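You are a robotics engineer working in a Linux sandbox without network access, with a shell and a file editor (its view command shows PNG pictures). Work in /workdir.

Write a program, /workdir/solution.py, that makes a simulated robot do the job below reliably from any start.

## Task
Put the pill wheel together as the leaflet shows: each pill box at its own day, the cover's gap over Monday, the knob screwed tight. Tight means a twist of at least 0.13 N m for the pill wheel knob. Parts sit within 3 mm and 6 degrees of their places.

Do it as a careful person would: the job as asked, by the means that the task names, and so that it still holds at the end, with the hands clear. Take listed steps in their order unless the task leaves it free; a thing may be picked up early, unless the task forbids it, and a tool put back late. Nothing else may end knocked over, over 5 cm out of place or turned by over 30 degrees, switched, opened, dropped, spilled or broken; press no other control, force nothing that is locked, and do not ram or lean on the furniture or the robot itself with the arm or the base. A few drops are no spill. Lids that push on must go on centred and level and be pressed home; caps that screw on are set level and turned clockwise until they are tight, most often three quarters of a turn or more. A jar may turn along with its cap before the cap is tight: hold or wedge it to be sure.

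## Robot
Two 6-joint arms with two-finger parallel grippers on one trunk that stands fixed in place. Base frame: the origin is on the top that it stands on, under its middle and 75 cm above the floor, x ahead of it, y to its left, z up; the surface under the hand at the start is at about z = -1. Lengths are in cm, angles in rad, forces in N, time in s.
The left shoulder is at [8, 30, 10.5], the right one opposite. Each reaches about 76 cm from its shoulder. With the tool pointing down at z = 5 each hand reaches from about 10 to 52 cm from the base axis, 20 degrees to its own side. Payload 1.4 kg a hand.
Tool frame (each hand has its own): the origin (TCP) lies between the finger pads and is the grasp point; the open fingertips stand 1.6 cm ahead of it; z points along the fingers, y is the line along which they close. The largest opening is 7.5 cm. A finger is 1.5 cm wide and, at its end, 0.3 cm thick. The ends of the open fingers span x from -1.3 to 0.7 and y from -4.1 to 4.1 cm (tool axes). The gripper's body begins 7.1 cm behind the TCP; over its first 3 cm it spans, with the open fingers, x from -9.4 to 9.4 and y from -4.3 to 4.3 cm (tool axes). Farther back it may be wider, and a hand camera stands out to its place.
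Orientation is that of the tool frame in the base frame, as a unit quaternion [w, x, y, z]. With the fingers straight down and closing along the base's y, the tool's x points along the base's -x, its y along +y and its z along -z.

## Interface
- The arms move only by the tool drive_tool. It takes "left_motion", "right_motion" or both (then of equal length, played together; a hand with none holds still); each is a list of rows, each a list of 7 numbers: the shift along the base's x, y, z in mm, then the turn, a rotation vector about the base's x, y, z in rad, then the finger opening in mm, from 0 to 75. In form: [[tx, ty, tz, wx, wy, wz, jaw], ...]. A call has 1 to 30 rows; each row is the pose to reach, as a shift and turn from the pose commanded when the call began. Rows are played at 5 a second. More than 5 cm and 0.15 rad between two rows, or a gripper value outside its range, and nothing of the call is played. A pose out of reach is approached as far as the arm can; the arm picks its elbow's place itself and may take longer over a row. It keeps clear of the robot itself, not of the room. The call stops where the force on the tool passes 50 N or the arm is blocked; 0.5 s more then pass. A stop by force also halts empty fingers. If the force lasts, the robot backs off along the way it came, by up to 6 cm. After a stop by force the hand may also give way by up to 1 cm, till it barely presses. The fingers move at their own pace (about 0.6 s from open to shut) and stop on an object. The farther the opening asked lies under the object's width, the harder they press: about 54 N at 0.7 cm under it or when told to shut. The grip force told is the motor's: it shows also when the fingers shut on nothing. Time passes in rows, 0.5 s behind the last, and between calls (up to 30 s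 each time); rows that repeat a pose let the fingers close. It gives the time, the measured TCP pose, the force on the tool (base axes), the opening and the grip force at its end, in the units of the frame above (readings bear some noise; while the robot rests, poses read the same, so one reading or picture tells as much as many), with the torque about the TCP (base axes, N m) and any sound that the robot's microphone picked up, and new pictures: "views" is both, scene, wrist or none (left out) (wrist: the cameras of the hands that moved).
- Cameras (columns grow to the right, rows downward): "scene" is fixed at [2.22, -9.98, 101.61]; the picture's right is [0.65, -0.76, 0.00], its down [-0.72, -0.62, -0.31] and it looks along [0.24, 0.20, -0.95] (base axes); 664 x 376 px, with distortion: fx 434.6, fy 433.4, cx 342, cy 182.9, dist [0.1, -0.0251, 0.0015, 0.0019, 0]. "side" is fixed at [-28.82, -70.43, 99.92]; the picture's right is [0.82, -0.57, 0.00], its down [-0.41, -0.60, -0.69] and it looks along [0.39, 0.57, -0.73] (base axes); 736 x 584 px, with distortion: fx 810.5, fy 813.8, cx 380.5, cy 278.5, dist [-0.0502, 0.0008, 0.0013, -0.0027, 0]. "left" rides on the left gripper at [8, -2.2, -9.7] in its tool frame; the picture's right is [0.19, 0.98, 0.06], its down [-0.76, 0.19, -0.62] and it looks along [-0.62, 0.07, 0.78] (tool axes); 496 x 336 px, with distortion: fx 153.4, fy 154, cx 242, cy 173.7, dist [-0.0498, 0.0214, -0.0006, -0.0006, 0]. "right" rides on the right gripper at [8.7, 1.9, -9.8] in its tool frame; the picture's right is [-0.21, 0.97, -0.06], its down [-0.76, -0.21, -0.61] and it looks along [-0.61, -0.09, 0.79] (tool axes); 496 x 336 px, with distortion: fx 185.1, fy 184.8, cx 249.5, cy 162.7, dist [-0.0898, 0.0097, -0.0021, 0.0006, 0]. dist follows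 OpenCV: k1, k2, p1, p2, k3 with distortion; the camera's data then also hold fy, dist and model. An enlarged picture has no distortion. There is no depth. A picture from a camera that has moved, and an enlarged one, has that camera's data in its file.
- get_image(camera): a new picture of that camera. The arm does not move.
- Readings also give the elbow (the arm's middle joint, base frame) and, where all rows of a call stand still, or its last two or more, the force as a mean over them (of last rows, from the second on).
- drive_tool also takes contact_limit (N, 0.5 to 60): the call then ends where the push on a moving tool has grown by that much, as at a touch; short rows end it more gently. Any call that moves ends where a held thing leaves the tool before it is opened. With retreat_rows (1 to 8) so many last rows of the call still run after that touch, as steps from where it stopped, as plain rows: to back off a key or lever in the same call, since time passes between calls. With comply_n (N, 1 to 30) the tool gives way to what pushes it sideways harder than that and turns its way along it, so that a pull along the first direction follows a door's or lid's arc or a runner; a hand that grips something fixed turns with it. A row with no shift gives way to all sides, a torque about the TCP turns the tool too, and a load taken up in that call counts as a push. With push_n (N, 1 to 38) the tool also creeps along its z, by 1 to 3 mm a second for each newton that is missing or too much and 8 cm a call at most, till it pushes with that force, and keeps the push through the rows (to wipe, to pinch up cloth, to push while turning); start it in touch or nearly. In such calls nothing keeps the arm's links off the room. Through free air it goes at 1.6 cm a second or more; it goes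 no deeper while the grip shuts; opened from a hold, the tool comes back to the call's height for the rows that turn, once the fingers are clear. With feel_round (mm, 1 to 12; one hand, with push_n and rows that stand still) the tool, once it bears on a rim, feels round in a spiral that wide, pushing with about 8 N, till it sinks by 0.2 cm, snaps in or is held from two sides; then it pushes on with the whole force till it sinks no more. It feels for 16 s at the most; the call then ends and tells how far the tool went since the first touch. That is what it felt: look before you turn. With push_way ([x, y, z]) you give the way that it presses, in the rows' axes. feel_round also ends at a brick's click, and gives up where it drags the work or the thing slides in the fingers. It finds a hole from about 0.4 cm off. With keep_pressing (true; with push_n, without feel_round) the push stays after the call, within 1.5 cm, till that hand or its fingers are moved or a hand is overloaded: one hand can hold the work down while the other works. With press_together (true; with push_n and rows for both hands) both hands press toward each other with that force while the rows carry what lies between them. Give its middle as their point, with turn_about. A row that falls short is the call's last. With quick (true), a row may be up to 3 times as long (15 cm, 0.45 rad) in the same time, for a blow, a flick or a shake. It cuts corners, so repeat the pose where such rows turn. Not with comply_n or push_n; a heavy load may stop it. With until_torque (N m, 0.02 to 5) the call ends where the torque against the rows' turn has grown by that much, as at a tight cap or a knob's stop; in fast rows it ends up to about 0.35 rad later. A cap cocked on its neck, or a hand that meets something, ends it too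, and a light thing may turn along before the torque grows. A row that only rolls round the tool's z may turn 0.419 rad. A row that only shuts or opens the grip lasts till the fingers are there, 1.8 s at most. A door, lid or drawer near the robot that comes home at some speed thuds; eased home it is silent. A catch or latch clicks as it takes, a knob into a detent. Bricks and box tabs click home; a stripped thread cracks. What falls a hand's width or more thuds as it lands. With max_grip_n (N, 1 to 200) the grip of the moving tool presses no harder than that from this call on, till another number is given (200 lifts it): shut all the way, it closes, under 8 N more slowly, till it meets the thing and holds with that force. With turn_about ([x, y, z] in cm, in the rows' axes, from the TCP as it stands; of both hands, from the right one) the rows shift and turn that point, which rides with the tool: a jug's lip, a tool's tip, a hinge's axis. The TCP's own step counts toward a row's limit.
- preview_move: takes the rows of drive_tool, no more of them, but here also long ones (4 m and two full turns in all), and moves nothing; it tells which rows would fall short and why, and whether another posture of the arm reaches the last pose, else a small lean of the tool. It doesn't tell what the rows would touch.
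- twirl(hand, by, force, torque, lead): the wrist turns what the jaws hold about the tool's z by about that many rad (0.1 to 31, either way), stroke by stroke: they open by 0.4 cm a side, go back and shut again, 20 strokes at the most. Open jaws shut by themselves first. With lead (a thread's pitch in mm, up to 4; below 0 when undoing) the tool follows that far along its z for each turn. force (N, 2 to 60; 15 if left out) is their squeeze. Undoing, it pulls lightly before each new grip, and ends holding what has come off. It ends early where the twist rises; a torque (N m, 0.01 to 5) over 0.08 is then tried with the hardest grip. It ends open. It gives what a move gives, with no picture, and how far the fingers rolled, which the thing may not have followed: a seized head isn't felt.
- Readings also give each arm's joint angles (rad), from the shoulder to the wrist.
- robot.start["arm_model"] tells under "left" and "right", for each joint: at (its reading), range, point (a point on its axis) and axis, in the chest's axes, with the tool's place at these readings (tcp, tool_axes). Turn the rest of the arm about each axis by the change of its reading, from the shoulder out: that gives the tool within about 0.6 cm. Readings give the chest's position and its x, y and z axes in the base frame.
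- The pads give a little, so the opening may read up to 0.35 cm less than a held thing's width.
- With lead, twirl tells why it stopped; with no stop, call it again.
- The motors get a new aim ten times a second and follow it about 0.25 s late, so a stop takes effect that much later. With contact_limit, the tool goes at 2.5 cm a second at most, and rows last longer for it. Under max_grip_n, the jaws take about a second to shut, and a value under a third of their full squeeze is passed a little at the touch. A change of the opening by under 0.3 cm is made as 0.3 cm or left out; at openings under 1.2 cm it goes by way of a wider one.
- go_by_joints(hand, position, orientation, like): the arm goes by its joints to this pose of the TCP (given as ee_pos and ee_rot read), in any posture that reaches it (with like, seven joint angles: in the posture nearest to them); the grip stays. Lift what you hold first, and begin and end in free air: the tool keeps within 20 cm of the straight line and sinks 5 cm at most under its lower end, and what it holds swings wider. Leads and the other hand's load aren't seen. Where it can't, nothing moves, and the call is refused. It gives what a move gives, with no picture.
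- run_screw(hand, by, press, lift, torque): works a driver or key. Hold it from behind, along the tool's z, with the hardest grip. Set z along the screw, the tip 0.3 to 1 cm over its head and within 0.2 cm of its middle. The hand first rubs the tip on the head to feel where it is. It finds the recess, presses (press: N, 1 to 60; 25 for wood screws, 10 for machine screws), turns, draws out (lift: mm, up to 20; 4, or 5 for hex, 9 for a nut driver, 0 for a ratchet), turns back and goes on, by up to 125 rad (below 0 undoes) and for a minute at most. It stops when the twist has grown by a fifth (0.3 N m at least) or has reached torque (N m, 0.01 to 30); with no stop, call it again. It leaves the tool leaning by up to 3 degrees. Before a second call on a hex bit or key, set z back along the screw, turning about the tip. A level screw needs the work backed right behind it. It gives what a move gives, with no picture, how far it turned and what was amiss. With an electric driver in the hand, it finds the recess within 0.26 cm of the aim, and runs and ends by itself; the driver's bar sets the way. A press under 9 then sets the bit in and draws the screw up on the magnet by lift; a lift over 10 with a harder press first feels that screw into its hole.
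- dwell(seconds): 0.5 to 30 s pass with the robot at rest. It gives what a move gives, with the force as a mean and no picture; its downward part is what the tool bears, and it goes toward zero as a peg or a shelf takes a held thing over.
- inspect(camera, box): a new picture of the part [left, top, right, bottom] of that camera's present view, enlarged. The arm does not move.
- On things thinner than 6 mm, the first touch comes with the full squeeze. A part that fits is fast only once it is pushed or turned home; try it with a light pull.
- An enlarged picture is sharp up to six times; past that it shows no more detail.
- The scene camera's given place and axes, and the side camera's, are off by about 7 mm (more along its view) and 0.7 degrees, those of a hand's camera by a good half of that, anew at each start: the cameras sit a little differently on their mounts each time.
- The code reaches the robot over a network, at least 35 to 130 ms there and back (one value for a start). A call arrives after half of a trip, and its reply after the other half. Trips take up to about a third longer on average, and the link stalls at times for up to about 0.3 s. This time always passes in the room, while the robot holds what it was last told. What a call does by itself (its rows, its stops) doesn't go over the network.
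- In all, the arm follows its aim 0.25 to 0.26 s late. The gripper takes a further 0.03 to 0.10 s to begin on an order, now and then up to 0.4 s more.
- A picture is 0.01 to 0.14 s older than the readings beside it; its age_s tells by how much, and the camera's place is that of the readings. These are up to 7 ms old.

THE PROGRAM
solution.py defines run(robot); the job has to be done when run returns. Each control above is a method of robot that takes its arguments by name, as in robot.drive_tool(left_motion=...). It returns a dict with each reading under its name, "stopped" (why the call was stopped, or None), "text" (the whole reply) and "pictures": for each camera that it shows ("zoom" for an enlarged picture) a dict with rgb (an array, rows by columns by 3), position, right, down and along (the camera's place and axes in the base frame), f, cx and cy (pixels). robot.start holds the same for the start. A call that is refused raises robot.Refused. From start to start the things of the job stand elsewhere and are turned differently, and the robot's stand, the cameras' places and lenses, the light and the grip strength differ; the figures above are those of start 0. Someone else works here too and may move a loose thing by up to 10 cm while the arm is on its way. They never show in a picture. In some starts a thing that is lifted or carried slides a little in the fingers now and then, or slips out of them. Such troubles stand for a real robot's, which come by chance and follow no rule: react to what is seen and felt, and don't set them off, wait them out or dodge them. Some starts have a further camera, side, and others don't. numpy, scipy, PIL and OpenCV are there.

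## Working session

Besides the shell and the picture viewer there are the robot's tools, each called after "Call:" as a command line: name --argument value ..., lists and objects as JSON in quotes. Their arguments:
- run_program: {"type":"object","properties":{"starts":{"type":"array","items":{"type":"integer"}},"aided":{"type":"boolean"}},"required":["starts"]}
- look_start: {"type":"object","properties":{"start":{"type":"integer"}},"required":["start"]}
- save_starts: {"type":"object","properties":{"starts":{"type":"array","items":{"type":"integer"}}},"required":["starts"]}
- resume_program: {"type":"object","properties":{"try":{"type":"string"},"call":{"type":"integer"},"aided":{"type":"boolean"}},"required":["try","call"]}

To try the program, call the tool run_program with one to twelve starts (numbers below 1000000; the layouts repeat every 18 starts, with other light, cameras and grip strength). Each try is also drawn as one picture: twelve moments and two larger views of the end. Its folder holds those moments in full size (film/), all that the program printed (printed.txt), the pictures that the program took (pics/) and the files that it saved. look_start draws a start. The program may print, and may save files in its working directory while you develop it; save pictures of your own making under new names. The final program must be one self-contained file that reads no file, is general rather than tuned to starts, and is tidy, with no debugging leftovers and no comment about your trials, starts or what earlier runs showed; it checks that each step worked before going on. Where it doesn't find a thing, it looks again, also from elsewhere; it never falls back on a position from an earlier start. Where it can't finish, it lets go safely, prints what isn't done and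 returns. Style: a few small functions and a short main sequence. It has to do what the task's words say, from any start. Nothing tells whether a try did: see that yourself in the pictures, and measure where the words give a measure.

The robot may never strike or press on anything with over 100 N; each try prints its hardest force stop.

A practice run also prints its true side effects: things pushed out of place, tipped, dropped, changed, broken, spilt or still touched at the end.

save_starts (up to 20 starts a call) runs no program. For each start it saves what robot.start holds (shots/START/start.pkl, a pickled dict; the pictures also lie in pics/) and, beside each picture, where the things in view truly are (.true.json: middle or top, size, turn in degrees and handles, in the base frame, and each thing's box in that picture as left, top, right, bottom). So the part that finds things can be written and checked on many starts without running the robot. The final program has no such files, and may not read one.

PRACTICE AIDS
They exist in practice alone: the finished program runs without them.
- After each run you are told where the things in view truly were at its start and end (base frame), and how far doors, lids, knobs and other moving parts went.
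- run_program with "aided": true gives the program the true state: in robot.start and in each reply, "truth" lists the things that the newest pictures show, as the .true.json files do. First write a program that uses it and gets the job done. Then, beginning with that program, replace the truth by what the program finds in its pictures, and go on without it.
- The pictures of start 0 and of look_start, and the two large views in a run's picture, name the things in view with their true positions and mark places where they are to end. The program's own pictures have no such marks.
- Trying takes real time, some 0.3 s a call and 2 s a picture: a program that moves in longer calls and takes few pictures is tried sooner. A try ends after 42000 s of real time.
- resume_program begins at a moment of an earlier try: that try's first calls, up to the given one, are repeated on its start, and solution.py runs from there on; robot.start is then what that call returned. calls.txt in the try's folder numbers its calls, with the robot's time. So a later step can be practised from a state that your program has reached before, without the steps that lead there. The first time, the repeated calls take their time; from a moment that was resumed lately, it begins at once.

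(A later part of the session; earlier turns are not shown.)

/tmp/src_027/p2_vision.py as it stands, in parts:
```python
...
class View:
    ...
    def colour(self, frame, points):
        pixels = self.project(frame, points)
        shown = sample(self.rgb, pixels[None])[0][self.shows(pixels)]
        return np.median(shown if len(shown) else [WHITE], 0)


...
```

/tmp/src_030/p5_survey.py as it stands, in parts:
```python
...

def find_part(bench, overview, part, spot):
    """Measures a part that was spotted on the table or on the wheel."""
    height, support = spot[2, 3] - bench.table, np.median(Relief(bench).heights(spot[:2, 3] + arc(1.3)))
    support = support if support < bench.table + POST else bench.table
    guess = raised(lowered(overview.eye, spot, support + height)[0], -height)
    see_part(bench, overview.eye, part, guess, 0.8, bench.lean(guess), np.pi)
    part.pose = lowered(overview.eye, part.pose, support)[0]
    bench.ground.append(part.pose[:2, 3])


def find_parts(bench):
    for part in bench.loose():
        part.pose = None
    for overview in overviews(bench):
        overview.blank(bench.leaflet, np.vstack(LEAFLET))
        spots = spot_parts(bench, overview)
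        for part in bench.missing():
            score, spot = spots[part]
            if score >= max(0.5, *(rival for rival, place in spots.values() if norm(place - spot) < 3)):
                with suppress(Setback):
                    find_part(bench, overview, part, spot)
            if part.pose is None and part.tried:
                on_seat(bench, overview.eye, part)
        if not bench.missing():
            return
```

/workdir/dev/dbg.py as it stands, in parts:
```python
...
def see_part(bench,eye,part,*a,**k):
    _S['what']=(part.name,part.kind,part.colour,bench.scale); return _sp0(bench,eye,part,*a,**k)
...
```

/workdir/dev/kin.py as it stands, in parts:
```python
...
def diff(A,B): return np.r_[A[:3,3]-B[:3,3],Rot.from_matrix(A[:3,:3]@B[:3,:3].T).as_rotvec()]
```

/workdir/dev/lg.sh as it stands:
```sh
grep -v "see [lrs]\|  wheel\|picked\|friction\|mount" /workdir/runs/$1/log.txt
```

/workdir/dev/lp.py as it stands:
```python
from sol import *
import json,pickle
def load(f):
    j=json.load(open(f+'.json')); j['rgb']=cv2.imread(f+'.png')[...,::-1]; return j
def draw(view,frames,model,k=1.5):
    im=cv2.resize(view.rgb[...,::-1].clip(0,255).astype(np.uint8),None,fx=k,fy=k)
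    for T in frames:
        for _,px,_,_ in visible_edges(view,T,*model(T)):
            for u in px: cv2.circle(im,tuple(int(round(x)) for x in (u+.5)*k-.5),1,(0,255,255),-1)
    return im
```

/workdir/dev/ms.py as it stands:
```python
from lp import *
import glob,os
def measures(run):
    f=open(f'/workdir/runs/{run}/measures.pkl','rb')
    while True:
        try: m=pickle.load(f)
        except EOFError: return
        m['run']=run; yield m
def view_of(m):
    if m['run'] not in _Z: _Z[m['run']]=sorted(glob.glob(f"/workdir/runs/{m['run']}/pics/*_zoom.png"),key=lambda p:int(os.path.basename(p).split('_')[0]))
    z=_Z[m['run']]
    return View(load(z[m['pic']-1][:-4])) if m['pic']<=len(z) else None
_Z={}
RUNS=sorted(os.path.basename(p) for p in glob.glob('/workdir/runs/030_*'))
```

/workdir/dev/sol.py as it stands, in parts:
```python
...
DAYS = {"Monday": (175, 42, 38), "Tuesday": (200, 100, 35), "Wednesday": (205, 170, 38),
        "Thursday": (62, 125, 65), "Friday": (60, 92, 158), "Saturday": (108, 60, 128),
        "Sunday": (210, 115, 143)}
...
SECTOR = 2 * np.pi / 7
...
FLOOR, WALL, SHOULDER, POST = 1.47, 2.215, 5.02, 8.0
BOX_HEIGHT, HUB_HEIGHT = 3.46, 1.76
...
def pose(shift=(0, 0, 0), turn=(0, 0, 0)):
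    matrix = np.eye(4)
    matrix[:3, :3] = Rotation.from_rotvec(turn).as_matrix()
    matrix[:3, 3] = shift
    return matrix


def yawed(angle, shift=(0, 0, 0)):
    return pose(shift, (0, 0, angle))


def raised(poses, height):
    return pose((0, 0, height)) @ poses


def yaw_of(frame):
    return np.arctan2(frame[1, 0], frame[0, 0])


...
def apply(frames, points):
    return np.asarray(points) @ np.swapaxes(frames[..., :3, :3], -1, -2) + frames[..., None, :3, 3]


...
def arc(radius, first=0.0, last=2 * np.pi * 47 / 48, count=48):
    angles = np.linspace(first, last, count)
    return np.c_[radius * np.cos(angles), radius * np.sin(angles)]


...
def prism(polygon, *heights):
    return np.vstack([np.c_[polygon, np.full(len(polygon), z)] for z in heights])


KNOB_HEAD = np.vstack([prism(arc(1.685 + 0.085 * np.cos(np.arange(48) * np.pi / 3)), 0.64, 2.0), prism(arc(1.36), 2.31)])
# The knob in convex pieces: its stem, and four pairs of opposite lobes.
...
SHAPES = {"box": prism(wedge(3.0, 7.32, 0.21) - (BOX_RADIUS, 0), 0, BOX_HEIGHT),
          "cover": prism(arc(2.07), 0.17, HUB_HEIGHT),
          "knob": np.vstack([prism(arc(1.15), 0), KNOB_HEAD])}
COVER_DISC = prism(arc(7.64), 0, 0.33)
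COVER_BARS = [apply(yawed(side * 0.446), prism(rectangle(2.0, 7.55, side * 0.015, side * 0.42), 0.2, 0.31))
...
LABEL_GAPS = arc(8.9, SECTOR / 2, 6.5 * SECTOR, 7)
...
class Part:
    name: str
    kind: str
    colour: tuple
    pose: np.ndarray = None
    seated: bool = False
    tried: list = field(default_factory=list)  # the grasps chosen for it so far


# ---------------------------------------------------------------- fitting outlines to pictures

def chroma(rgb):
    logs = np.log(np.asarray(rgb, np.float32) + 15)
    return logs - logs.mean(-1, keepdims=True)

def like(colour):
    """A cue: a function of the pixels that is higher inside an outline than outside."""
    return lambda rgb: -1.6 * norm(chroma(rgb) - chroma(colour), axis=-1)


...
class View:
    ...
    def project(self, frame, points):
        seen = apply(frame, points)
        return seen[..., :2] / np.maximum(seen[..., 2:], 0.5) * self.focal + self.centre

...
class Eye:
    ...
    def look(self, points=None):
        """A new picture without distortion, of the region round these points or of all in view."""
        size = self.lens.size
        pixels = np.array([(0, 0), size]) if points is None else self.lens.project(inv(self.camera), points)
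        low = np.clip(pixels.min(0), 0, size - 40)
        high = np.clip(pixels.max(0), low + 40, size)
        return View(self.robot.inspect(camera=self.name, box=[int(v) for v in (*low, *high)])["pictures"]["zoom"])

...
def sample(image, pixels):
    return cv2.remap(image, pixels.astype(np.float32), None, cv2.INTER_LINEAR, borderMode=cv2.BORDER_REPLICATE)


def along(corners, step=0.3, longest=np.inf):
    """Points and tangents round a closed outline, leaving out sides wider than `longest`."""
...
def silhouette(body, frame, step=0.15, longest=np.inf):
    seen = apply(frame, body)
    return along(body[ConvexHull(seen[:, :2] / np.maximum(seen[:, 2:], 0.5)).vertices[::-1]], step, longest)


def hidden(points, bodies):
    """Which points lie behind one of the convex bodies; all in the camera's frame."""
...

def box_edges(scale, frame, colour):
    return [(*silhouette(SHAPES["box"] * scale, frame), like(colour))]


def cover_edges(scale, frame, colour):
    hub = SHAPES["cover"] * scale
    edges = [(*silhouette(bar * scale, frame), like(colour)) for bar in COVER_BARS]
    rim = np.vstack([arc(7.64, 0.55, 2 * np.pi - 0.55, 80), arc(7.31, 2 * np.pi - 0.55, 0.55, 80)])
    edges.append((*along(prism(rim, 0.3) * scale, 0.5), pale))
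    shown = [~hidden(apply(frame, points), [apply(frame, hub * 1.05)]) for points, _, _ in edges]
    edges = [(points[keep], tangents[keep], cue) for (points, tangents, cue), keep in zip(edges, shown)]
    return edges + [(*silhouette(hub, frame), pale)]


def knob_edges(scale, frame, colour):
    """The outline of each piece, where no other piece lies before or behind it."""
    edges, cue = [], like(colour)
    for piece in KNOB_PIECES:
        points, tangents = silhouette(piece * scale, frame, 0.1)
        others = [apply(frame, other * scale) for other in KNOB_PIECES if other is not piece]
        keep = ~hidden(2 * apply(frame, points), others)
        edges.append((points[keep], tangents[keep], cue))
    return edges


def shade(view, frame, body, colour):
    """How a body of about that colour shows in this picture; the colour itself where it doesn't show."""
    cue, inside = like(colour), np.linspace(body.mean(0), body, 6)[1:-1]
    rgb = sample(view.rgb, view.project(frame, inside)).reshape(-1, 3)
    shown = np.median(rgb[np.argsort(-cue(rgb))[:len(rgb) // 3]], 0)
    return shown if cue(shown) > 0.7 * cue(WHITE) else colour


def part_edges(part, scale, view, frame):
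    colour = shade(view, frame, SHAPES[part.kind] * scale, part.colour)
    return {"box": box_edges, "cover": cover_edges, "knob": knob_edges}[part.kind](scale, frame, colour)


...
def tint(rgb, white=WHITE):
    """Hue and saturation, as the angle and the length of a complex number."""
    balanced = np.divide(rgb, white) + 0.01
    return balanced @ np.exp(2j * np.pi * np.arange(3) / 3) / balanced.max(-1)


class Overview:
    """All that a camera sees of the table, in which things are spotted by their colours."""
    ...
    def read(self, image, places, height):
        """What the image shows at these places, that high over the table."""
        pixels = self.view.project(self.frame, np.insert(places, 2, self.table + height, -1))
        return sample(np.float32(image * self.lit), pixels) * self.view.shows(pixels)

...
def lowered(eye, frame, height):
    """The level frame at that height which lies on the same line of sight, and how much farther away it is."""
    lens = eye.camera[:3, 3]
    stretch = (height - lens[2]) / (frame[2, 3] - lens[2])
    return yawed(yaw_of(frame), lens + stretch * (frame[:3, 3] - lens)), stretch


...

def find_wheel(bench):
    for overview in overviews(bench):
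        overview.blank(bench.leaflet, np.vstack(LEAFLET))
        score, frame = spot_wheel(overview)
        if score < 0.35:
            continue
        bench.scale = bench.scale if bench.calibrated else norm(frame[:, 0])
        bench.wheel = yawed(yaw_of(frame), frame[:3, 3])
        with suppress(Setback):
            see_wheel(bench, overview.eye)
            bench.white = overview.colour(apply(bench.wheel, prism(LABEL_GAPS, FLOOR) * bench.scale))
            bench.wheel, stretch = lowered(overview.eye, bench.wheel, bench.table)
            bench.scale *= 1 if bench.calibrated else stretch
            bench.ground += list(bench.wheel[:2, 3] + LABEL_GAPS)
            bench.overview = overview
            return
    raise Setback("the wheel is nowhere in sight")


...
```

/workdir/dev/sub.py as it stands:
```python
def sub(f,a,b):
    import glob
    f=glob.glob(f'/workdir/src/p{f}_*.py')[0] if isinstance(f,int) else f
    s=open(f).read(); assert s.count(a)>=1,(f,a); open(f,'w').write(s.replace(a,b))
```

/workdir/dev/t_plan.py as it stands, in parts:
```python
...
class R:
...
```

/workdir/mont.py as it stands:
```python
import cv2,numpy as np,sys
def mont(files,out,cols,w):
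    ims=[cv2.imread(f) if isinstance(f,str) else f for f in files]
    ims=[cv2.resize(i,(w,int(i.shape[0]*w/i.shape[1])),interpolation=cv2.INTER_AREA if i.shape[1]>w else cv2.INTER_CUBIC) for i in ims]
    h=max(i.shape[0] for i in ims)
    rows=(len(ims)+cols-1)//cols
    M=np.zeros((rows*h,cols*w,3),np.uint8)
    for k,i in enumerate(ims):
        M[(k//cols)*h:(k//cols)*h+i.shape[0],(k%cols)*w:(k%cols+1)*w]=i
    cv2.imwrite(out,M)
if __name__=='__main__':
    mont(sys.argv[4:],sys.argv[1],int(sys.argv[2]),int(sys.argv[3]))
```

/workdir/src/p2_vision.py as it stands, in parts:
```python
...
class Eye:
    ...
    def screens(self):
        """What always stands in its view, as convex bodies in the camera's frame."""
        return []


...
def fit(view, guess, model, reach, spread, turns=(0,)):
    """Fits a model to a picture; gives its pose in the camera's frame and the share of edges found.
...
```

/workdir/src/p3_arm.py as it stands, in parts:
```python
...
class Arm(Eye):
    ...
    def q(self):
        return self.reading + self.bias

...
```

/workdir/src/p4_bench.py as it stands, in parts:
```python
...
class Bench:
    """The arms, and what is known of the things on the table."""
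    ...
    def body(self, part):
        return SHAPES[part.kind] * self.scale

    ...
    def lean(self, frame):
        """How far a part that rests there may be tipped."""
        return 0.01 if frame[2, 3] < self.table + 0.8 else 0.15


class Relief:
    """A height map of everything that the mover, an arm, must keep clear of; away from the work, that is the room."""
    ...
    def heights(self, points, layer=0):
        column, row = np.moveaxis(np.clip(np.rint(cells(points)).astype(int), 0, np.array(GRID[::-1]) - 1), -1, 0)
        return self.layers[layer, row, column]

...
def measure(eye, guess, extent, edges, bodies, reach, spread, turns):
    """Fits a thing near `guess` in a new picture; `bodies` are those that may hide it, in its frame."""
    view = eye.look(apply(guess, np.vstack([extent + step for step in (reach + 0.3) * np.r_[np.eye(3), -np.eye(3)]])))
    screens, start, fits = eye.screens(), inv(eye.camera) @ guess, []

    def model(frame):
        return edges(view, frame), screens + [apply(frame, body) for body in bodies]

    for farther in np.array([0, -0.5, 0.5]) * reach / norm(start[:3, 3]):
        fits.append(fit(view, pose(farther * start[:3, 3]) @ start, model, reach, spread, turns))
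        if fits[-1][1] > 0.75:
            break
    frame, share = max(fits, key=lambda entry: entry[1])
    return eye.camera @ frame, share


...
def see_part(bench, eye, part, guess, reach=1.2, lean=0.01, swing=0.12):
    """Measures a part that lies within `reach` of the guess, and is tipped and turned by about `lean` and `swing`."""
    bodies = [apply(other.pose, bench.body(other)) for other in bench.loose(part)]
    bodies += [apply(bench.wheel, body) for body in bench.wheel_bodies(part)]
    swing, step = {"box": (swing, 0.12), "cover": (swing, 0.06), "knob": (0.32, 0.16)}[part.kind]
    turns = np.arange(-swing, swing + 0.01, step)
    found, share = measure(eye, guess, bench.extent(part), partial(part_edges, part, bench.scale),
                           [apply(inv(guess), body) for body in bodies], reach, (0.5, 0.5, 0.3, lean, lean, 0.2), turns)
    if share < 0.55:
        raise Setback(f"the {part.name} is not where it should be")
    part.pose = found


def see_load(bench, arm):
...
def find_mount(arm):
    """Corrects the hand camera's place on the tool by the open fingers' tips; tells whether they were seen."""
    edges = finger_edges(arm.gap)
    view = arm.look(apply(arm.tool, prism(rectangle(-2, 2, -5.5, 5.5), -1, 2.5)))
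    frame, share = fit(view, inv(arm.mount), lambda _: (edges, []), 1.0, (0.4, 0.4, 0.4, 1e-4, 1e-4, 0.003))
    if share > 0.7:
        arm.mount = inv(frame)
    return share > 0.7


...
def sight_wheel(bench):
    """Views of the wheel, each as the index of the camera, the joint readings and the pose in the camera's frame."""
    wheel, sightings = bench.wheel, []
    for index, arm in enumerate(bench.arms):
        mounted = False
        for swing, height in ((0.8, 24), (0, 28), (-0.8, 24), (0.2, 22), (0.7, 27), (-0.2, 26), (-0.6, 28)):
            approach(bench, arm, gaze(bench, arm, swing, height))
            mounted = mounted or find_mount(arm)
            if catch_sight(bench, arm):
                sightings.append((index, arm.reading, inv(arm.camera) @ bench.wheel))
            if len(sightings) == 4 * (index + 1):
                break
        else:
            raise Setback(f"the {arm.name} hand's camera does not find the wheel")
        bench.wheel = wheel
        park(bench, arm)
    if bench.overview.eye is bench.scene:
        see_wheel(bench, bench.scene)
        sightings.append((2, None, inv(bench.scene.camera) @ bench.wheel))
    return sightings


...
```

```bash
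cd /workdir; bash dev/lg.sh 031_start137 | grep -v "INSERTED\|preview" | cut -c1-150 | awk '{k=$3$4$5$6$7; if(k!=p||$3!="SETBACK")print; p=k}' | head -120
```

```text
[36 80s] calib resid max (2.7) at 5 of 89 rms (0.67)
[36 80s] calib ['(-0 8 4 -44 -18 -81)', '(11 -8 8 -45 28 -38)'] table (-0.11) dia (18.08) wheel (33.2 -17.6) (31.1)
[46 80s] SURVEY wheel (33.2 -17.6) (31.1) dia (18.08) Mo(32.5 7.1 -6.6) Tu(20.2 -15.9 12.7) We(64.6 -31.6 -178.0) Th(14.4 -0.2 94.2) Fr(6.6 12.3 -55.9
[47 80s] PLAN Monday box right from (32.5 7.1 -0.1) lean (0) w (4.0) to (35.7 -21.6 1.2) True
[75 146s] LOWER Mon (7.1) (-0.4 1.0 -0.2 -1.0 0.9 -0.2) aim (0.0 0.0) cam (-2 -8 13) L (25)
[79 150s] SEATED Monday box (0.0 0.9 -1.1 -0.6 -0.1 0.0)
[80 150s] PLAN Tuesday box right from (20.2 -15.9 -0.1) lean (0) w (4.0) to (31.3 -22.1 1.5) True
[102 184s] LOWER Tue (4.7) (0.1 0.3 2.1 -0.9 0.2 0.1) aim (0.0 0.0) cam (-2 -8 13) L (29)
[106 188s] SEATED Tuesday box (0.8 1.2 -1.6 -2.1 -0.5 0.2)
[107 188s] PLAN Wednesday box right from (64.6 -31.6 -0.1) lean (30) w (5.0) to (48.0 -28.0 -0.1) False
[127 221s] PLAN Wednesday box right from (47.8 -27.7 -0.2) lean (0) w (4.0) to (28.4 -19.1 1.4) True
[154 259s] LOWER Wed (7.3) (0.3 0.8 -0.4 2.7 -2.1 0.4) aim (0.0 -0.0) cam (-2 -9 12) L (27)
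[158 263s] SEATED Wednesday box (-0.9 -0.4 -0.4 -0.8 0.6 0.6)
[159 263s] PLAN Thursday box left from (14.4 -0.2 -0.1) lean (30) w (4.0) to (28.9 -15.0 1.3) True
[192 320s] LOWER Thu (6.0) (-0.3 1.2 0.9 0.8 -1.3 0.4) aim (-0.0 -0.0) cam (2 -12 7) L (24)
[196 324s] SEATED Thursday box (-1.1 2.2 -1.7 3.2 1.3 -0.2)
[197 324s] PLAN Friday box left from (6.6 12.3 -0.1) lean (30) w (4.0) to (32.4 -12.7 1.3) True
[202 334s] !! drive_tool None ["left hand out of reach, approached as far as the arm can: row 5 (row 5: the arm would meet the robot's body; short by 
[202 334s] SETBACK pick the left arm was stopped: left hand out of reach, approached as far as the arm can share 0.99
[216 348s] SURVEY wheel (33.2 -17.5) (-20.6) dia (18.08) Fr(6.6 12.4 -55.9) Sa(31.4 -2.9 -145.4) Su(28.5 -36.6 92.2) co(42.0 -55.7 87.8) kn(48.8 -38.0
[217 348s] PLAN Friday box left from (6.6 12.4 -0.1) lean (0) w (5.0) to (14.0 10.0 -0.1) False
[234 389s] PLAN Friday box right from (13.9 9.9 -0.5) lean (0) w (4.0) to (36.6 -14.3 1.2) True
[271 452s] LOWER Fri (6.5) (-0.0 0.3 0.4 -0.8 1.7 -0.6) aim (0.0 0.0) cam (-1 -8 12) L (29)
[275 456s] SEATED Friday box (0.4 -0.2 -0.3 -0.7 -0.9 0.1)
[276 456s] PLAN Saturday box right from (31.4 -2.9 -0.1) lean (0) w (4.0) to (37.6 -18.3 1.4) True
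[297 494s] SETBACK see_part the Saturday box is not where it should be share 0.54
[306 504s] SURVEY wheel (33.2 -17.6) (-20.7) dia (18.08) Sa(39.2 -18.6 -7.8) Su(28.5 -36.6 92.2) co(42.0 -55.7 87.8) kn(48.8 -38.0 -4.6)
[313 528s] PLAN Saturday box right from (25.8 -0.0 -0.1) lean (10) w (4.0) to (37.9 -18.2 1.2) True
[343 570s] LOWER Sat (5.4) (-0.6 1.7 1.4 -2.8 2.6 1.2) aim (0.0 -0.0) cam (-2 -7 14) L (31)
[348 575s] PLAN Saturday box right from (37.3 -18.4 1.9) lean (10) w (4.0) to (37.6 -18.5 1.5) True
[371 608s] LOWER Sat (2.2) (1.5 0.1 4.7 -0.8 1.3 -0.3) aim (0.0 -0.0) cam (-2 -9 11) L (35)
[388 630s] LOWER Sat (-11.5) (5.9 3.1 18.4 0.5 -1.3 -1.4) aim (0.3 1.7) cam (-1 -9 11) L (61)
[394 637s] SETBACK see_part the Saturday box is not where it should be share 0.37
[403 647s] SURVEY wheel (33.2 -17.6) (-20.9) dia (18.08) Sa(37.7 -18.1 -9.0) Su(28.5 -36.6 92.2) co(42.0 -55.7 87.8) kn(48.8 -38.0 -4.6)
[410 671s] PLAN Saturday box right from (25.7 -0.0 -0.1) lean (20) w (4.0) to (37.9 -18.3 1.2) True
[428 697s] SETBACK see_part the Saturday box is not where it should be share 0.49
[437 707s] SURVEY wheel (33.2 -17.6) (-20.9) dia (18.08) Sa(39.5 -18.9 -8.5) Su(28.5 -36.6 92.2) co(42.0 -55.7 87.8) kn(48.8 -38.0 -4.6)
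[444 733s] PLAN Saturday box right from (25.6 -0.4 -0.1) lean (0) w (4.0) to (37.9 -18.3 1.2) True
[458 754s] SETBACK see_part the Saturday box is not where it should be share 0.52
[467 763s] SURVEY wheel (33.2 -17.6) (-20.9) dia (18.08) Sa(39.7 -18.7 -8.5) Su(28.5 -36.6 92.3) co(42.0 -55.7 87.8) kn(48.8 -38.0 -4.5)
[474 788s] PLAN Saturday box right from (25.7 -0.2 -0.1) lean (10) w (4.0) to (37.9 -18.3 1.2) True
[487 806s] SETBACK see_part the Saturday box is not where it should be share 0.53
[496 815s] SURVEY wheel (33.2 -17.6) (-20.9) dia (18.08) Sa(39.6 -18.2 -8.5) Su(28.5 -36.6 92.2) co(42.0 -55.7 87.8) kn(48.8 -38.0 -4.8)
[503 839s] PLAN Saturday box right from (25.7 -0.0 -0.0) lean (10) w (4.0) to (37.9 -18.3 1.2) True
[516 858s] SETBACK see_part the Saturday box is not where it should be share 0.39
[525 869s] SURVEY wheel (33.2 -17.6) (-20.9) dia (18.08) Sa(39.6 -18.8 -8.6) Su(28.5 -36.6 92.2) co(42.0 -55.7 87.8) kn(48.8 -38.0 -4.5)
[532 894s] PLAN Saturday box right from (25.7 -0.2 -0.1) lean (20) w (4.0) to (37.9 -18.3 1.2) True
[555 925s] LOWER Sat (2.2) (0.0 1.8 4.7 -0.6 2.1 0.5) aim (0.0 -0.0) cam (-2 -11 10) L (36)
[569 942s] LOWER Sat (6.0) (-0.1 1.5 0.8 -2.8 1.7 -0.4) aim (0.4 2.4) cam (-2 -11 9) L (30)
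[573 946s] SEATED Saturday box (0.2 0.4 -0.0 -0.3 -0.0 0.6)
[574 946s] PLAN Sunday box right from (28.5 -36.6 -0.1) lean (0) w (4.0) to (28.0 -36.0 -0.1) False
[588 972s] PLAN Sunday box right from (27.9 -36.1 -0.5) lean (20) w (4.0) to (35.6 -21.5 1.4) True
[629 1034s] LOWER Sun (-24.5) (4.7 9.1 31.4 -2.4 0.9 0.0) aim (0.0 0.0) cam (-2 -11 11) L (81)
[659 1088s] LOWER Sun (-25.2) (1.5 6.4 32.0 -0.9 -0.1 -1.9) aim (-3.4 -22.5) cam (-2 -9 9) L (72)
[689 1128s] SETBACK see_wheel the wheel is not where it was share 0.19
[690 1132s] !! drive_tool None ["right hand out of reach, approached as far as the arm can: row 10 (row 10: the arm would meet the robot's body; short
[700 1144s] SURVEY wheel (35.4 -16.6) (-19.6) dia (18.08) Su(36.3 -21.2 -59.1) co(42.0 -55.7 87.8) kn(48.8 -38.0 -4.4)
[707 1168s] PLAN Sunday box right from (26.4 -0.0 0.1) lean (0) w (4.0) to (37.9 -20.7 1.2) True
[719 1188s] !! drive_tool stopped in row 6 (right hand): the held thing left the tool; the commanded pose is now the measured one ['heard: thud', 'sto
[719 1188s] SETBACK insert the right arm was stopped: stopped in row 6 (right hand): the held thing left the tool; the commanded pose is now the measu
[730 1203s] SETBACK see_part the Sunday box is not where it should be share 0.24
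[769 1277s] SURVEY wheel (35.4 -16.6) (-19.6) dia (18.08) Su? co(42.0 -55.7 87.8) kn(48.8 -38.0 -4.7)
[769 1277s] SETBACK plan the Sunday box is nowhere in sight share 0.27
[778 1308s] SETBACK see_part the Sunday box is not where it should be share 0.24
[817 1383s] SURVEY wheel (35.4 -16.6) (-19.6) dia (18.08) Su? co(42.0 -55.7 87.8) kn(48.8 -38.0 -4.7)
[817 1383s] SETBACK plan the Sunday box is nowhere in sight share 0.24
[826 1414s] SETBACK see_part the Sunday box is not where it should be share 0.24
[865 1489s] SURVEY wheel (35.4 -16.6) (-19.6) dia (18.08) Su? co(42.0 -55.7 87.8) kn(48.8 -38.0 -4.3)
[865 1489s] SETBACK plan the Sunday box is nowhere in sight share 0.27
[874 1519s] SETBACK see_part the Sunday box is not where it should be share 0.25
[913 1590s] SURVEY wheel (35.4 -16.6) (-19.6) dia (18.08) Su? co(42.0 -55.7 87.8) kn(48.8 -38.0 -4.6)
[913 1590s] SETBACK plan the Sunday box is nowhere in sight share 0.23
[922 1620s] SETBACK see_part the Sunday box is not where it should be share 0.25
[947 1672s] SURVEY wheel (35.4 -16.6) (-19.6) dia (18.08) Su(8.0 46.7 64.5) co(42.0 -55.7 87.8) kn(48.8 -38.0 -4.3)
[947 1672s] END real 2078
```

```bash
cd /workdir/runs; ls 031_start137/pics | sed -n '7,16p' | tr '\n' ' '; python3 ../mont.py ../v/a.jpg 3 530 031_start137/fit/011.jpg 031_start137/fit/015.jpg 031_start137/fit/730.jpg 031_start135/fit/{014,017,029}.jpg; bash ../dev/lg.sh 031_start50 | grep -A8 "PLAN Fri" | cut -c1-160 | head -12
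```

```text
000_side.json 000_side.png 013_zoom.json 013_zoom.png 014_zoom.json 014_zoom.png 015_zoom.json 015_zoom.png 019_zoom.json 019_zoom.png [182 291s] PLAN Friday box right from (43.8 -26.2 -0.5) lean (20) w (4.3) to (40.7 -4.9 0.9) True
[197 327s] !! drive_tool stopped in row 5 (right hand): the held thing left the tool; the commanded pose is now the measured one ['stopped in row 5 (right hand)
[197 327s] SETBACK insert the right arm was stopped: stopped in row 5 (right hand): the held thing left the tool; the commanded pose is now the measured one sha
[208 342s] SETBACK see_part the Friday box is not where it should be share 0.34
[209 342s] SETBACK see_part the Friday box is not where it should be share 0.15
[217 362s] SETBACK see_part the Friday box is not where it should be share 0.31
[218 362s] SETBACK see_part the Friday box is not where it should be share 0.12
[222 378s] SETBACK see_part the Friday box is not where it should be share 0.32
[223 378s] SETBACK see_part the Friday box is not where it should be share 0.12
```

View /workdir/v/a.jpg

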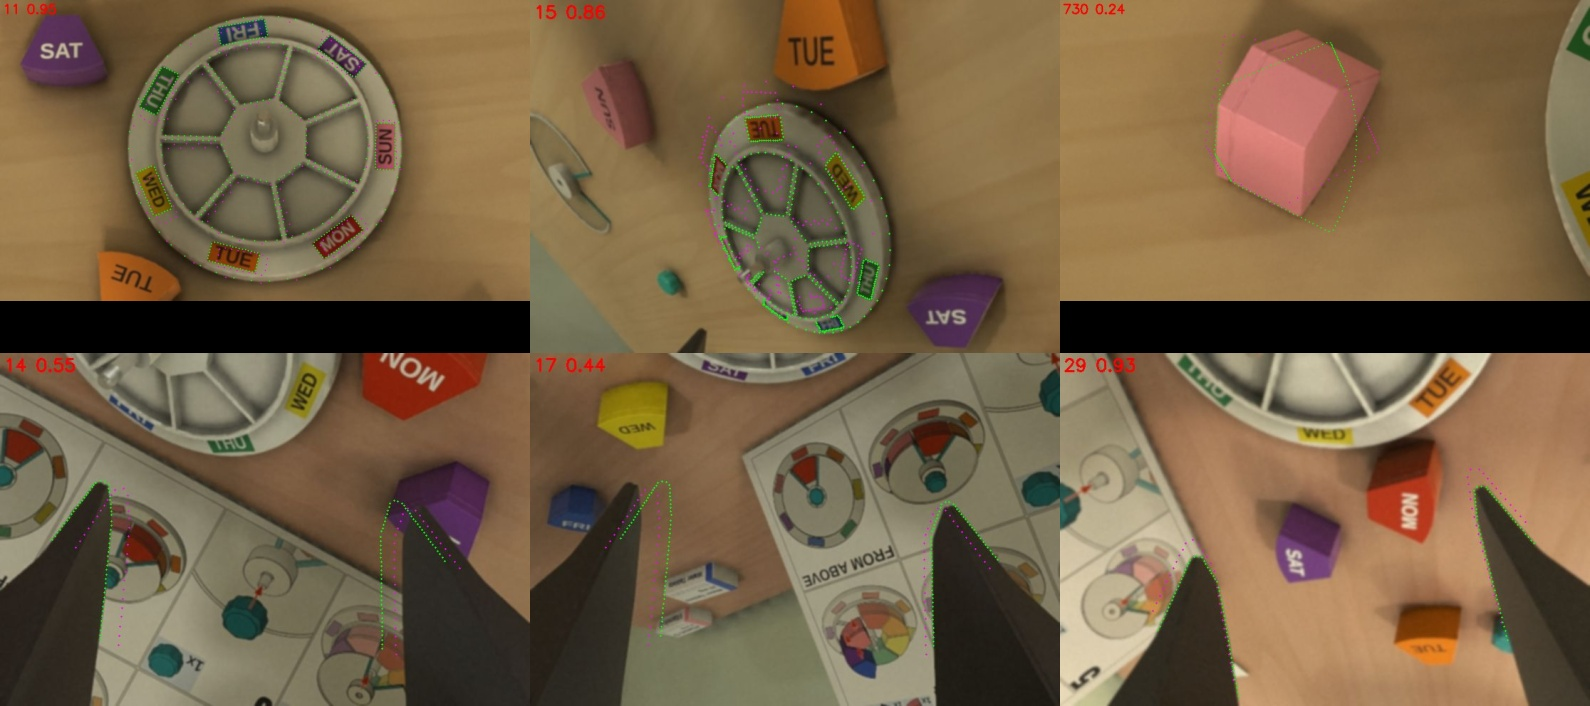

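```bash
cd /workdir; rm -rf /tmp/src_031; cp -r src /tmp/src_031; PYTHONPATH=dev:$PYTHONPATH python3 - <<'E'
from sub import sub
s=open('src/p2_vision.py').read()
s+='''

def best_fit(view, guess, model, reach, spread, turns=(0,)):
    """Like fit; where that finds few edges, it also starts from nearer and from farther off."""
    fits = []
    for farther in np.array([0, -0.5, 0.5]) * reach / norm(guess[:3, 3]):
        fits.append(fit(view, pose(farther * guess[:3, 3]) @ guess, model, reach, spread, turns))
        if fits[-1][1] > 0.75:
            break
    return max(fits, key=lambda entry: entry[1])
'''
open('src/p2_vision.py','w').write(s)
sub(4,'''    screens, start, fits = eye.screens(), inv(eye.camera) @ guess, []
''','''    screens = eye.screens()
''')
sub(4,'''    for farther in np.array([0, -0.5, 0.5]) * reach / norm(start[:3, 3]):
        fits.append(fit(view, pose(farther * start[:3, 3]) @ start, model, reach, spread, turns))
        if fits[-1][1] > 0.75:
            break
    frame, share = max(fits, key=lambda entry: entry[1])
''','''    frame, share = best_fit(view, inv(eye.camera) @ guess, model, reach, spread, turns)
''')
sub(4,"fit(view, inv(arm.mount), lambda _: (edges, []), 1.0,","best_fit(view, inv(arm.mount), lambda _: (edges, []), 2.0,")
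sub(4,"            if len(sightings) == 4 * (index + 1):\n","            if mounted and sum(entry[0] == index for entry in sightings) >= 4:\n")
sub(4,"hand's camera does not find the wheel","hand's camera does not find the wheel or the fingers")
sub(5,'''def find_wheel(bench):''','''def monday(bench, overview):
    """The wheel's frame, turned by whole days till the labels have their days' hues."""
    label = prism(arc(8.62, -0.17, 0.17, 15), FLOOR) * bench.scale
    frames = [bench.wheel @ yawed(-day * SECTOR) for day in range(7)]
    seen = tint([overview.colour(apply(frame, label)) for frame in frames], bench.white)
    errors = [np.angle(np.roll(seen, -day) / tint(list(DAYS.values()))) for day in range(7)]
    return frames[np.cos(errors).sum(1).argmax()]


def find_wheel(bench):''')
sub(5,"lowered(overview.eye, bench.wheel, bench.table)","lowered(overview.eye, monday(bench, overview), bench.table)")
E
./build.sh dbg.py; ls dev | tr '\n' ' '; ls shots | wc -l; cd dev; cat > t_mon.py <<'E'
from ms import *
# label check on the first wheel measure of each run, and mount fit on start pictures
for run in sorted(os.path.basename(p) for p in glob.glob('../runs/03[01]_*')):
    o=''
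    for m in [m for m in measures(run) if m['what'][1]=='wheel' and m['eye']=='scene'][:1]:
        v=view_of(m); ov=Overview.__new__(Overview); ov.view=view_of(dict(m,pic=m['pic']-1)); ov.frame=np.eye(4)
        class B: wheel=m['found']; scale=m['what'][3]
        B.white=ov.colour(apply(B.wheel,prism(LABEL_GAPS,FLOOR)*B.scale))
        label = prism(arc(8.62, -0.17, 0.17, 15), FLOOR) * B.scale
        seen = tint([ov.colour(apply(B.wheel @ yawed(-day * SECTOR), label)) for day in range(7)], B.white)
        sc=np.cos([np.angle(np.roll(seen, -day) / tint(list(DAYS.values()))) for day in range(7)]).sum(1)
        print(run[9:],round(yaw_of(inv(B.wheel)@monday(B,ov))/SECTOR),np.round(np.sort(sc)[-2:],1),end='; ')
print()
for run,c in(('031_start135',4),):
    pass
E
python3 t_mon.py
```

```text
a1.py att.py c10.pkl c12.pkl c7.pkl dbg.py e1.py e2.py fake.py g1.py g2.py g3.py g4.py g5.py kin.py lg.sh lp.py mkresume.py ms.py resume.py smoke.sh sol.py src_v1 sub.py t_col.py t_cov.py t_cue.py t_cue2.py t_knob.py t_plan.py t_re.py t_read.py t_show.py t_sur.py truthsurvey.py vis0.py x0.py 40
101 0 [4.2 7. ]; 107 0 [3.9 6.9]; 111 0 [4.5 6.9]; 112 0 [4.4 6.9]; 116 0 [4.6 6.9]; 15 0 [4.9 6.8]; 42 0 [4.1 6.9]; 46 0 [4.5 6.9]; 49 0 [4.2 7. ]; 50 0 [4.1 7. ]; 126 0 [4.3 7. ]; 127 0 [4.3 7. ]; 128 0 [4.1 7. ]; 130 0 [4.2 7. ]; 131 0 [4. 7.]; 133 0 [3.9 7. ]; 135 0 [4.4 6.9]; 137 -1 [3.9 7. ]; 138 0 [4. 7.]; 142 0 [4.3 6.9]; 46 0 [4.5 7. ]; 50 0 [4.1 7. ]; 
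```

Call:
save_starts --starts '[135,137,200,201,202,203,204,205,206,207,208,209,210,211,212,213,214,215,216,217]'

```text
shots/135: start.pkl, pics/000_scene.true.json, pics/000_right.true.json, pics/000_left.true.json, pics/000_side.true.json
shots/137: start.pkl, pics/000_scene.true.json, pics/000_right.true.json, pics/000_left.true.json, pics/000_side.true.json
shots/200: start.pkl, pics/000_scene.true.json, pics/000_right.true.json, pics/000_left.true.json, pics/000_side.true.json
shots/201: start.pkl, 
shots/202: start.pkl, pics/000_scene.true.json, pics/000_right.true.json, pics/000_left.true.json, pics/000_side.true.json
shots/203: start.pkl, pics/000_scene.true.json, pics/000_right.true.json, pics/000_left.true.json, pics/000_side.true.json
shots/204: start.pkl, pics/000_scene.true.json, pics/000_right.true.json, pics/000_left.true.json, pics/000_side.true.json
shots/205: start.pkl, pics/000_scene.true.json, pics/000_right.true.json, pics/000_left.true.json, pics/000_side.true.json
shots/206: start.pkl, pics/000_scene.true.json, pics/000_right.true.json, pics/000_left.true.json, pics/000_side.true.json
shots/207: start.pkl, pics/000_scene.true.json, pics/000_right.true.json, pics/000_left.true.json, pics/000_side.true.json
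shots/208: start.pkl, pics/000_scene.true.json, pics/000_right.true.json, pics/000_left.true.json, pics/000_side.true.json
shots/209: start.pkl, pics/000_scene.true.json, pics/000_right.true.json, pics/000_left.true.json, pics/000_side.true.json
shots/210: start.pkl, pics/000_scene.true.json, pics/000_right.true.json, pics/000_left.true.json, pics/000_side.true.json
shots/211: start.pkl, pics/000_scene.true.json, pics/000_right.true.json, pics/000_left.true.json, pics/000_side.true.json
shots/212: start.pkl, pics/000_scene.true.json, pics/000_right.true.json, pics/000_left.true.json, pics/000_side.true.json
shots/213: start.pkl, pics/000_scene.true.json, pics/000_right.true.json, pics/000_left.true.json, pics/000_side.true.json
shots/214: start.pkl, pics/000_scene.true.json, pics/000_right.true.json, pics/000_left.true.json, pics/000_side.true.json
shots/215: start.pkl, pics/000_scene.true.json, pics/000_right.true.json, pics/000_left.true.json, pics/000_side.true.json
shots/216: start.pkl, pics/000_scene.true.json, pics/000_right.true.json, pics/000_left.true.json, pics/000_side.true.json
shots/217: start.pkl, pics/000_scene.true.json, pics/000_right.true.json, pics/000_left.true.json, pics/000_side.true.json
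```

```bash
cd /workdir/dev; cat t_sur.py | head -50; cat > t_mount.py <<'E'
from t_sur import *
E
sed -n 1,40p fake.py | cut -c1-200
```

```text
from t_plan import *
from lp import load
from multiprocessing import Pool
def one(f):
    st=int(f.split('start')[1].split('/')[0])
    r=R();r.start=pickle.load(open(f'../shots/{st}/start.pkl','rb'));b=Bench(r);T=Bench(r);setup(T,truth(st))
    r.inspect=lambda **k:{'pictures':{'zoom':load(f[:-4])}}
    o=Overview(b,b.scene);s,L=spot_leaflet(o);o.blank(L,np.vstack(LEAFLET));s2,W=spot_wheel(o);b.scale=T.scale
    b.white=o.colour(apply(W,prism(LABEL_GAPS,FLOOR)));o=Overview(b,b.scene);o.blank(L,np.vstack(LEAFLET));t0=time.time()
    return f"{st} L{s:.2f} W{s2:.2f} {np.round(b.white/b.white[1],2)}"+''.join(f" {s*100:.0f}"+'!'*int(norm(P[:2,3]-q.pose[:2,3])>4.5) for (s,P),q in zip(spot_parts(b,o).values(),T.parts))+f' {time.time()-t0:.1f}s'
if __name__=='__main__': print(*Pool(2).map(one,glob.glob('../runs/024*/pics/012_zoom.png')+glob.glob('../runs/022*/pics/005_zoom.png')),sep='\n')
# smoke test of solution.py: python3 fake.py [start]  (kinematic stand-in, hand fits return the guess)
import sys,os,pickle,json,numpy as np,cv2,importlib.util
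st=int(sys.argv[1]) if sys.argv[1:] else 34
os.makedirs('/tmp/fk',exist_ok=True); os.chdir('/tmp/fk')
sp=importlib.util.spec_from_file_location('S','/workdir/solution.py');S=importlib.util.module_from_spec(sp);sys.modules['S']=S;sp.loader.exec_module(S)
def load(f):
    j=json.load(open(f+'.json')); j['rgb']=cv2.imread(f+'.png')[...,::-1]; return j
B=[];_bi=S.Bench.__init__
def bi(s,r): _bi(s,r);B.append(s)
S.Bench.__init__=bi
class R:
    class Refused(Exception): pass
    def __init__(s):
        s.start=pickle.load(open(f'/workdir/shots/{st}/start.pkl','rb'));s.o={k:v for k,v in s.start.items() if k not in('pictures','truth')};s.o['text']='';s.o['stopped']=None
        s.a={n:S.Arm(s,n) for n in('left','right')};s.c={n:a.tool for n,a in s.a.items()};s.n=0;s.turns=0
        s.whole=load(f'/workdir/runs/022_start{st}/pics/005_zoom')
    def drive_tool(s,views=None,max_grip_n=None,**k):
        s.n+=1
        for key,rows in k.items():
            n=key[:-7];a=s.a[n];r=np.array(rows);assert len(r)<=30
            d=np.diff(np.vstack([np.zeros(7),r]),axis=0);assert np.linalg.norm(d[:,:3],axis=1).max()<=50
            T=S.pose(turn=r[-1,3:6])@s.c[n];T[:3,3]=s.c[n][:3,3]+r[-1,:3]/10
            for row in r[::2].tolist()+[r[-1]]:
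                G=S.pose(turn=row[3:6])@s.c[n];G[:3,3]=s.c[n][:3,3]+np.array(row[:3])/10;a.reading=a.solve(G[None],a.q,-.3)[0][0]
            s.c[n]=T;x,y,z,w=S.Rotation.from_matrix(a.tool[:3,:3]).as_quat()
            b=B[-1];nxt=next((p for p in b.parts if not p.seated),b.knob)
            gap=r[-1,6]/10 or W[0]
            if nxt is b.knob and b.knob.seated and not r[-1,6]: s.turns+=1
            s.o.update({n+'_ee_pos':a.tool[:3,3],n+'_ee_rot':[w,x,y,z],n+'_joint angles':np.insert(a.q,2,0),n+'_finger_gap':gap,n+'_torque':[0,0,.5 if s.turns>30 else .07],'t':s.o['t']+len(r)/5+.5})
        return dict(s.o,stopped='test' if s.n in(70,131) else None)
    def preview_move(s,**k): return dict(text='every row is in reach',stopped=None)
    def inspect(s,camera,box):
        s.cam=camera
        if camera!='scene': return dict(s.o,pictures={'zoom':s.start['pictures'][camera]})
        p=dict(s.whole);k=min(6,664/(box[2]-box[0]));M=np.array([[k,0,-k*box[0]],[0,k,-k*box[1]]],float)
        p['rgb']=cv2.warpAffine(p['rgb'],M,(int(k*(box[2]-box[0])),int(k*(box[3]-box[1]))),flags=cv2.INTER_CUBIC);p['f']*=k;p['cx']=k*(p['cx']-box[0]);p['cy']=k*(p['cy']-box[1])
        return dict(s.o,pictures={'zoom':p})
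r=R();W=[4];_f=S.fit;_p=S.plan
def fit(v,g,m,*a,**k):
    if r.cam=='scene': return _f(v,g,m,*a,**k)[0],.8
```

```bash
cd /workdir/dev; cat > t_mount.py <<'E'
from t_plan import *
from lp import load
import os
from multiprocessing import Pool
def zoom(st,r):
    def inspect(camera,box):
        p=load(f'../shots/{st}/pics/000_{camera}'); K=np.array([[p['f'],0,p['cx']],[0,p.get('fy',p['f']),p['cy']],[0,0,1]]); W=p['rgb'].shape[1]
        k=min(6,W/(box[2]-box[0])); q=dict(p,f=p['f']*k,cx=k*(p['cx']-box[0]),cy=k*(p['cy']-box[1]))
        N=np.array([[q['f'],0,q['cx']],[0,q['f'],q['cy']],[0,0,1]])
        mx,my=cv2.initUndistortRectifyMap(K,np.array(p.get('dist',[0]*5),float),None,N,(int(k*(box[2]-box[0])),int(k*(box[3]-box[1]))),cv2.CV_32FC1)
        q['rgb']=cv2.remap(np.ascontiguousarray(p['rgb']),mx,my,cv2.INTER_CUBIC); return {'pictures':{'zoom':q}}
    return inspect
def one(st):
    r=R();r.start=pickle.load(open(f'../shots/{st}/start.pkl','rb'));r.inspect=zoom(st,r);b=Bench(r);o=f'{st}:'
    for a in b.arms:
        m=a.mount; ok=find_mount(a); o+=f" {norm((a.mount-m)[:3,3])*10:.0f}" if ok else ' NO'
    return o
if __name__=='__main__': print(*Pool(2).map(one,sorted(map(int,os.listdir('../shots')))),sep='; ')
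E
export OMP_NUM_THREADS=1 OPENBLAS_NUM_THREADS=1; python3 t_mount.py
```

```text
0: 7 7; 1: 5 4; 2: 5 7; 3: 8 2; 4: 8 2; 5: 5 5; 6: 3 3; 7: 10 10; 8: 4 5; 9: 6 1; 10: 5 7; 11: 9 7; 12: 4 2; 13: 3 4; 14: 7 5; 15: 7 8; 16: 5 9; 17: 6 5; 18: 4 7; 19: 2 4; 20: 7 6; 21: 3 2; 22: 6 5; 23: 2 2; 24: 7 10; 25: 8 2; 26: 11 7; 27: 4 2; 28: 3 3; 29: 2 3; 30: 4 7; 31: 4 5; 32: 3 4; 33: 6 4; 34: 6 3; 35: 11 10; 36: 8 6; 37: 4 4; 38: 5 4; 40: 13 4; 135: 13 5; 137: 5 4; 200: 5 4; 201: 2 6; 202: 5 3; 203: 13 5; 204: 5 10; 205: 9 4; 206: 9 4; 207: 10 7; 208: 9 4; 209: 6 4; 210: 5 3; 211: 11 4; 212: 10 4; 213: 11 5; 214: 6 5; 215: 6 5; 216: 3 2; 217: 6 4
```

```bash
cd /workdir; PYTHONPATH=dev:$PYTHONPATH python3 - <<'E'
from sub import sub
sub(1,'''KNOB_HEAD = np''','''def laid(box, turn):
    """A box's corners when it lies on a side, with its lid facing along y."""
    corners = apply(pose(turn=(0, turn, 0)) @ pose((0, -BOX_HEIGHT / 2, 0), (-np.pi / 2, 0, 0)), box)
    return corners - (0, 0, corners[:, 2].min())


KNOB_HEAD = np''')
sub(1,'''COVER_DISC = ''','''FALLEN = [laid(SHAPES["box"], turn) for turn in (-SECTOR / 2, np.pi / 2, -np.pi / 2)]
COVER_DISC = ''')
sub(1,'''    seated: bool = False
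    tried: list = field(default_factory=list)  # the grasps chosen for it so far
''','''    seated: bool = False
    side: int = 0  # which of the FALLEN shapes a box has that lies on its side
    fallen: int = 0  # which way along y its lid then faces; 0 while it stands
    tried: list = field(default_factory=list)  # the grasps chosen for it so far

    @property
    def shape(self):
        return FALLEN[self.side] * (1, self.fallen, 1) if self.fallen else SHAPES[self.kind]
''')
sub(2,'''def box_edges(scale, frame, colour):
    return [(*silhouette(SHAPES["box"] * scale, frame), like(colour))]


def cover_edges(scale, frame, colour):''','''def cover_edges(scale, frame, cue):''')
sub(2,"silhouette(bar * scale, frame), like(colour))","silhouette(bar * scale, frame), cue)")
sub(2,"def knob_edges(scale, frame, colour):","def knob_edges(scale, frame, cue):")
sub(2,"    edges, cue = [], like(colour)\n","    edges = []\n")
sub(2,'''    colour = shade(view, frame, SHAPES[part.kind] * scale, part.colour)
    return {"box": box_edges, "cover": cover_edges, "knob": knob_edges}[part.kind](scale, frame, colour)
''','''    cue = like(shade(view, frame, part.shape * scale, part.colour))
    if part.kind == "box":
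        return [(*silhouette(part.shape * scale, frame), cue)]
    return (cover_edges if part.kind == "cover" else knob_edges)(scale, frame, cue)
''')
sub(4,"return SHAPES[part.kind] * self.scale","return part.shape * self.scale")
sub(4,'''and is tipped and turned by about `lean` and `swing`."""''','''and is tipped and turned by about `lean` and `swing`.

    Gives the share of its edges that were found.
    """''')
sub(4,'''    part.pose = found
''','''    part.pose = found
    return share
''')
s=open('src/p5_survey.py').read()
a=s.index('def find_part(')
s=s[:a]+'''def lid_end(bench, eye, box):
    """1 where the seam of the lid shows at the end that the box's shape has it at, and -1 at the other."""
    view, frame = eye.look(apply(box.pose, bench.body(box))), inv(eye.camera) @ box.pose
    bottom, top = np.split(bench.body(box), 2)
    lines = along(bottom)[0][:, None] + np.linspace(0.1, 0.9, 50)[:, None] * (top[0] - bottom[0])
    lines = lines[~hidden(apply(frame, lines[:, 25]), [apply(frame, bench.body(box))])]
    profile = sample(view.rgb, view.project(frame, lines)).sum((0, 2))
    crease = abs(np.diff(gaussian_filter1d(profile, 1), 2))
    return 1 if crease[-14:-2].sum() > crease[2:14].sum() else -1


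def find_part(bench, overview, part, spot):
    """Measures a part that was spotted on the table or on the wheel; a box may have fallen on its side."""
    height, support = spot[2, 3] - bench.table, np.median(Relief(bench).heights(spot[:2, 3] + arc(1.3)))
    support = support if support < bench.table + POST else bench.table
    guess = raised(lowered(overview.eye, spot, support + height)[0], -height)
    best = 0.55
    for side, fallen in [(0, 0), (0, 1), (1, 1), (2, 1)] if part.kind == "box" else [(0, 0)]:
        with suppress(Setback):
            candidate = replace(part, side=side, fallen=fallen)
            score = see_part(bench, overview.eye, candidate, guess, 0.8, bench.lean(guess), np.pi) - 0.2 * fallen
    bench.ground.append(part.pose[:2, 3])


'''+s[s.index('def find_parts('):]
open('src/p5_survey.py','w').write(s)
E
./build.sh dbg.py; cd dev; cat > t_fall.py <<'E'
from ms import *
from multiprocessing import Pool
def seam(v,frame,body):
    bottom, top = np.split(body, 2)
    lines = along(bottom)[0][:, None] + np.linspace(0.1, 0.9, 50)[:, None] * (top[0] - bottom[0])
    lines = lines[~hidden(apply(frame, lines[:, 25]), [apply(frame, body)])]
    profile = sample(v.rgb, v.project(frame, lines)).sum((0, 2))
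    crease = abs(np.diff(gaussian_filter1d(profile, 1), 2))
    return crease[-14:-2].sum()/crease[2:14].sum()
def job(m):
    v=view_of(m); name,kind,col,sc=m['what']; o=[]; ims=[]
    for side,fallen in [(0,0),(0,1),(1,1),(2,1)]:
        p=Part(name,kind,DAYS[name.split()[0]],side=side,fallen=fallen)
        model=lambda f:(part_edges(p,sc,v,f),[np.float64(b) for b in m['screens']]+[apply(f,b) for b in m['bodies']])
        f,s=best_fit(v,m['start'],model,*m['args']); o.append(f"{s:.2f}"+(f"({seam(v,f,p.shape*sc):.1f})" if s>.7 else '')); ims.append((s,draw(v,[f],model)))
    cv2.imwrite(f"/tmp/f_{m['run'][9:]}_{m['call']}.jpg",max(ims,key=lambda e:e[0])[1])
    return f"{m['run'][1:3]}/{m['run'][9:]}/{m['call']} {m['eye'][0]} {name[:3]} "+' '.join(o)
if __name__=='__main__':
    cv2.setNumThreads(1); D=[]
    for run in sorted(os.path.basename(p) for p in glob.glob('../runs/03[01]_*')):
        if run=='030_start46': continue
        ms=[m for m in measures(run) if m['what'][1]=='box' and len(m['args'][2])>20 and m['share']<0.8]
        D+=[m for m in ms if m['eye']=='scene'][:2]+[m for m in ms if m['eye']!='scene'][:2]
    with Pool(2) as p: print(*p.map(job,D),sep='\n')
    r=[(m['eye'][0],seam(view_of(m),m['found'],SHAPES['box']*m['what'][3])) for run in RUNS[:4] for m in measures(run) if m['what'][1]=='box' and m['share']>.85 and m['args'][0]==1.6]
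    print(np.round(np.percentile([x[1] for x in r],[0,5,25,50]),1),len(r))
E
export OMP_NUM_THREADS=1 OPENBLAS_NUM_THREADS=1; time python3 t_fall.py
```

```text
30/101/41 s Thu 0.82(6.0) 0.35 0.26 0.43
30/101/42 s Fri 0.78(4.5) 0.39 0.36 0.32
30/111/41 s Thu 0.66 0.43 0.27 0.33
30/111/42 s Fri 0.66 0.27 0.15 0.22
30/15/38 s Mon 0.77(26.2) 0.37 0.40 0.28
30/42/39 s Thu 0.78(18.7) 0.37 0.33 0.23
30/49/43 s Tue 0.96(1.9) 0.45 0.33 0.42
30/49/45 s Thu 0.58 0.29 0.14 0.28
30/50/39 s Tue 0.81(4.0) 0.41 0.38 0.25
30/50/41 s Thu 0.87(0.9) 0.32 0.25 0.34
31/128/41 s Thu 0.75(7.8) 0.30 0.33 0.43
31/128/138 s Thu 0.75(6.9) 0.28 0.35 0.17
31/137/730 s Sun 0.25 0.42 0.78(7.2) 0.33
31/137/737 s Sun 0.25 0.44 0.79(10.0) 0.34
31/137/747 r Sun 0.37 0.36 0.30 0.32
31/137/755 l Sun 0.48 0.51 0.36 0.33
31/138/38 s Mon 0.75(7.8) 0.38 0.38 0.41
31/142/39 s Tue 0.80(2.8) 0.29 0.29 0.30
31/142/42 s Fri 0.76(9.1) 0.20 0.33 0.32
31/46/41 s Thu 0.79(5.6) 0.29 0.25 0.34
31/46/194 s Thu 0.79(3.9) 0.28 0.26 0.34
31/50/40 s Tue 0.78(14.1) 0.40 0.26 0.26
31/50/208 s Fri 0.36 0.40 0.72(0.2) 0.36
31/50/227 r Fri 0.37 0.37 0.64 0.33
31/50/237 r Fri 0.49 0.45 0.59 0.39
[0.9 2.4 4.8 8.8] 45
real	2m38.402s
user	4m50.586s
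sys	0m14.038s
```

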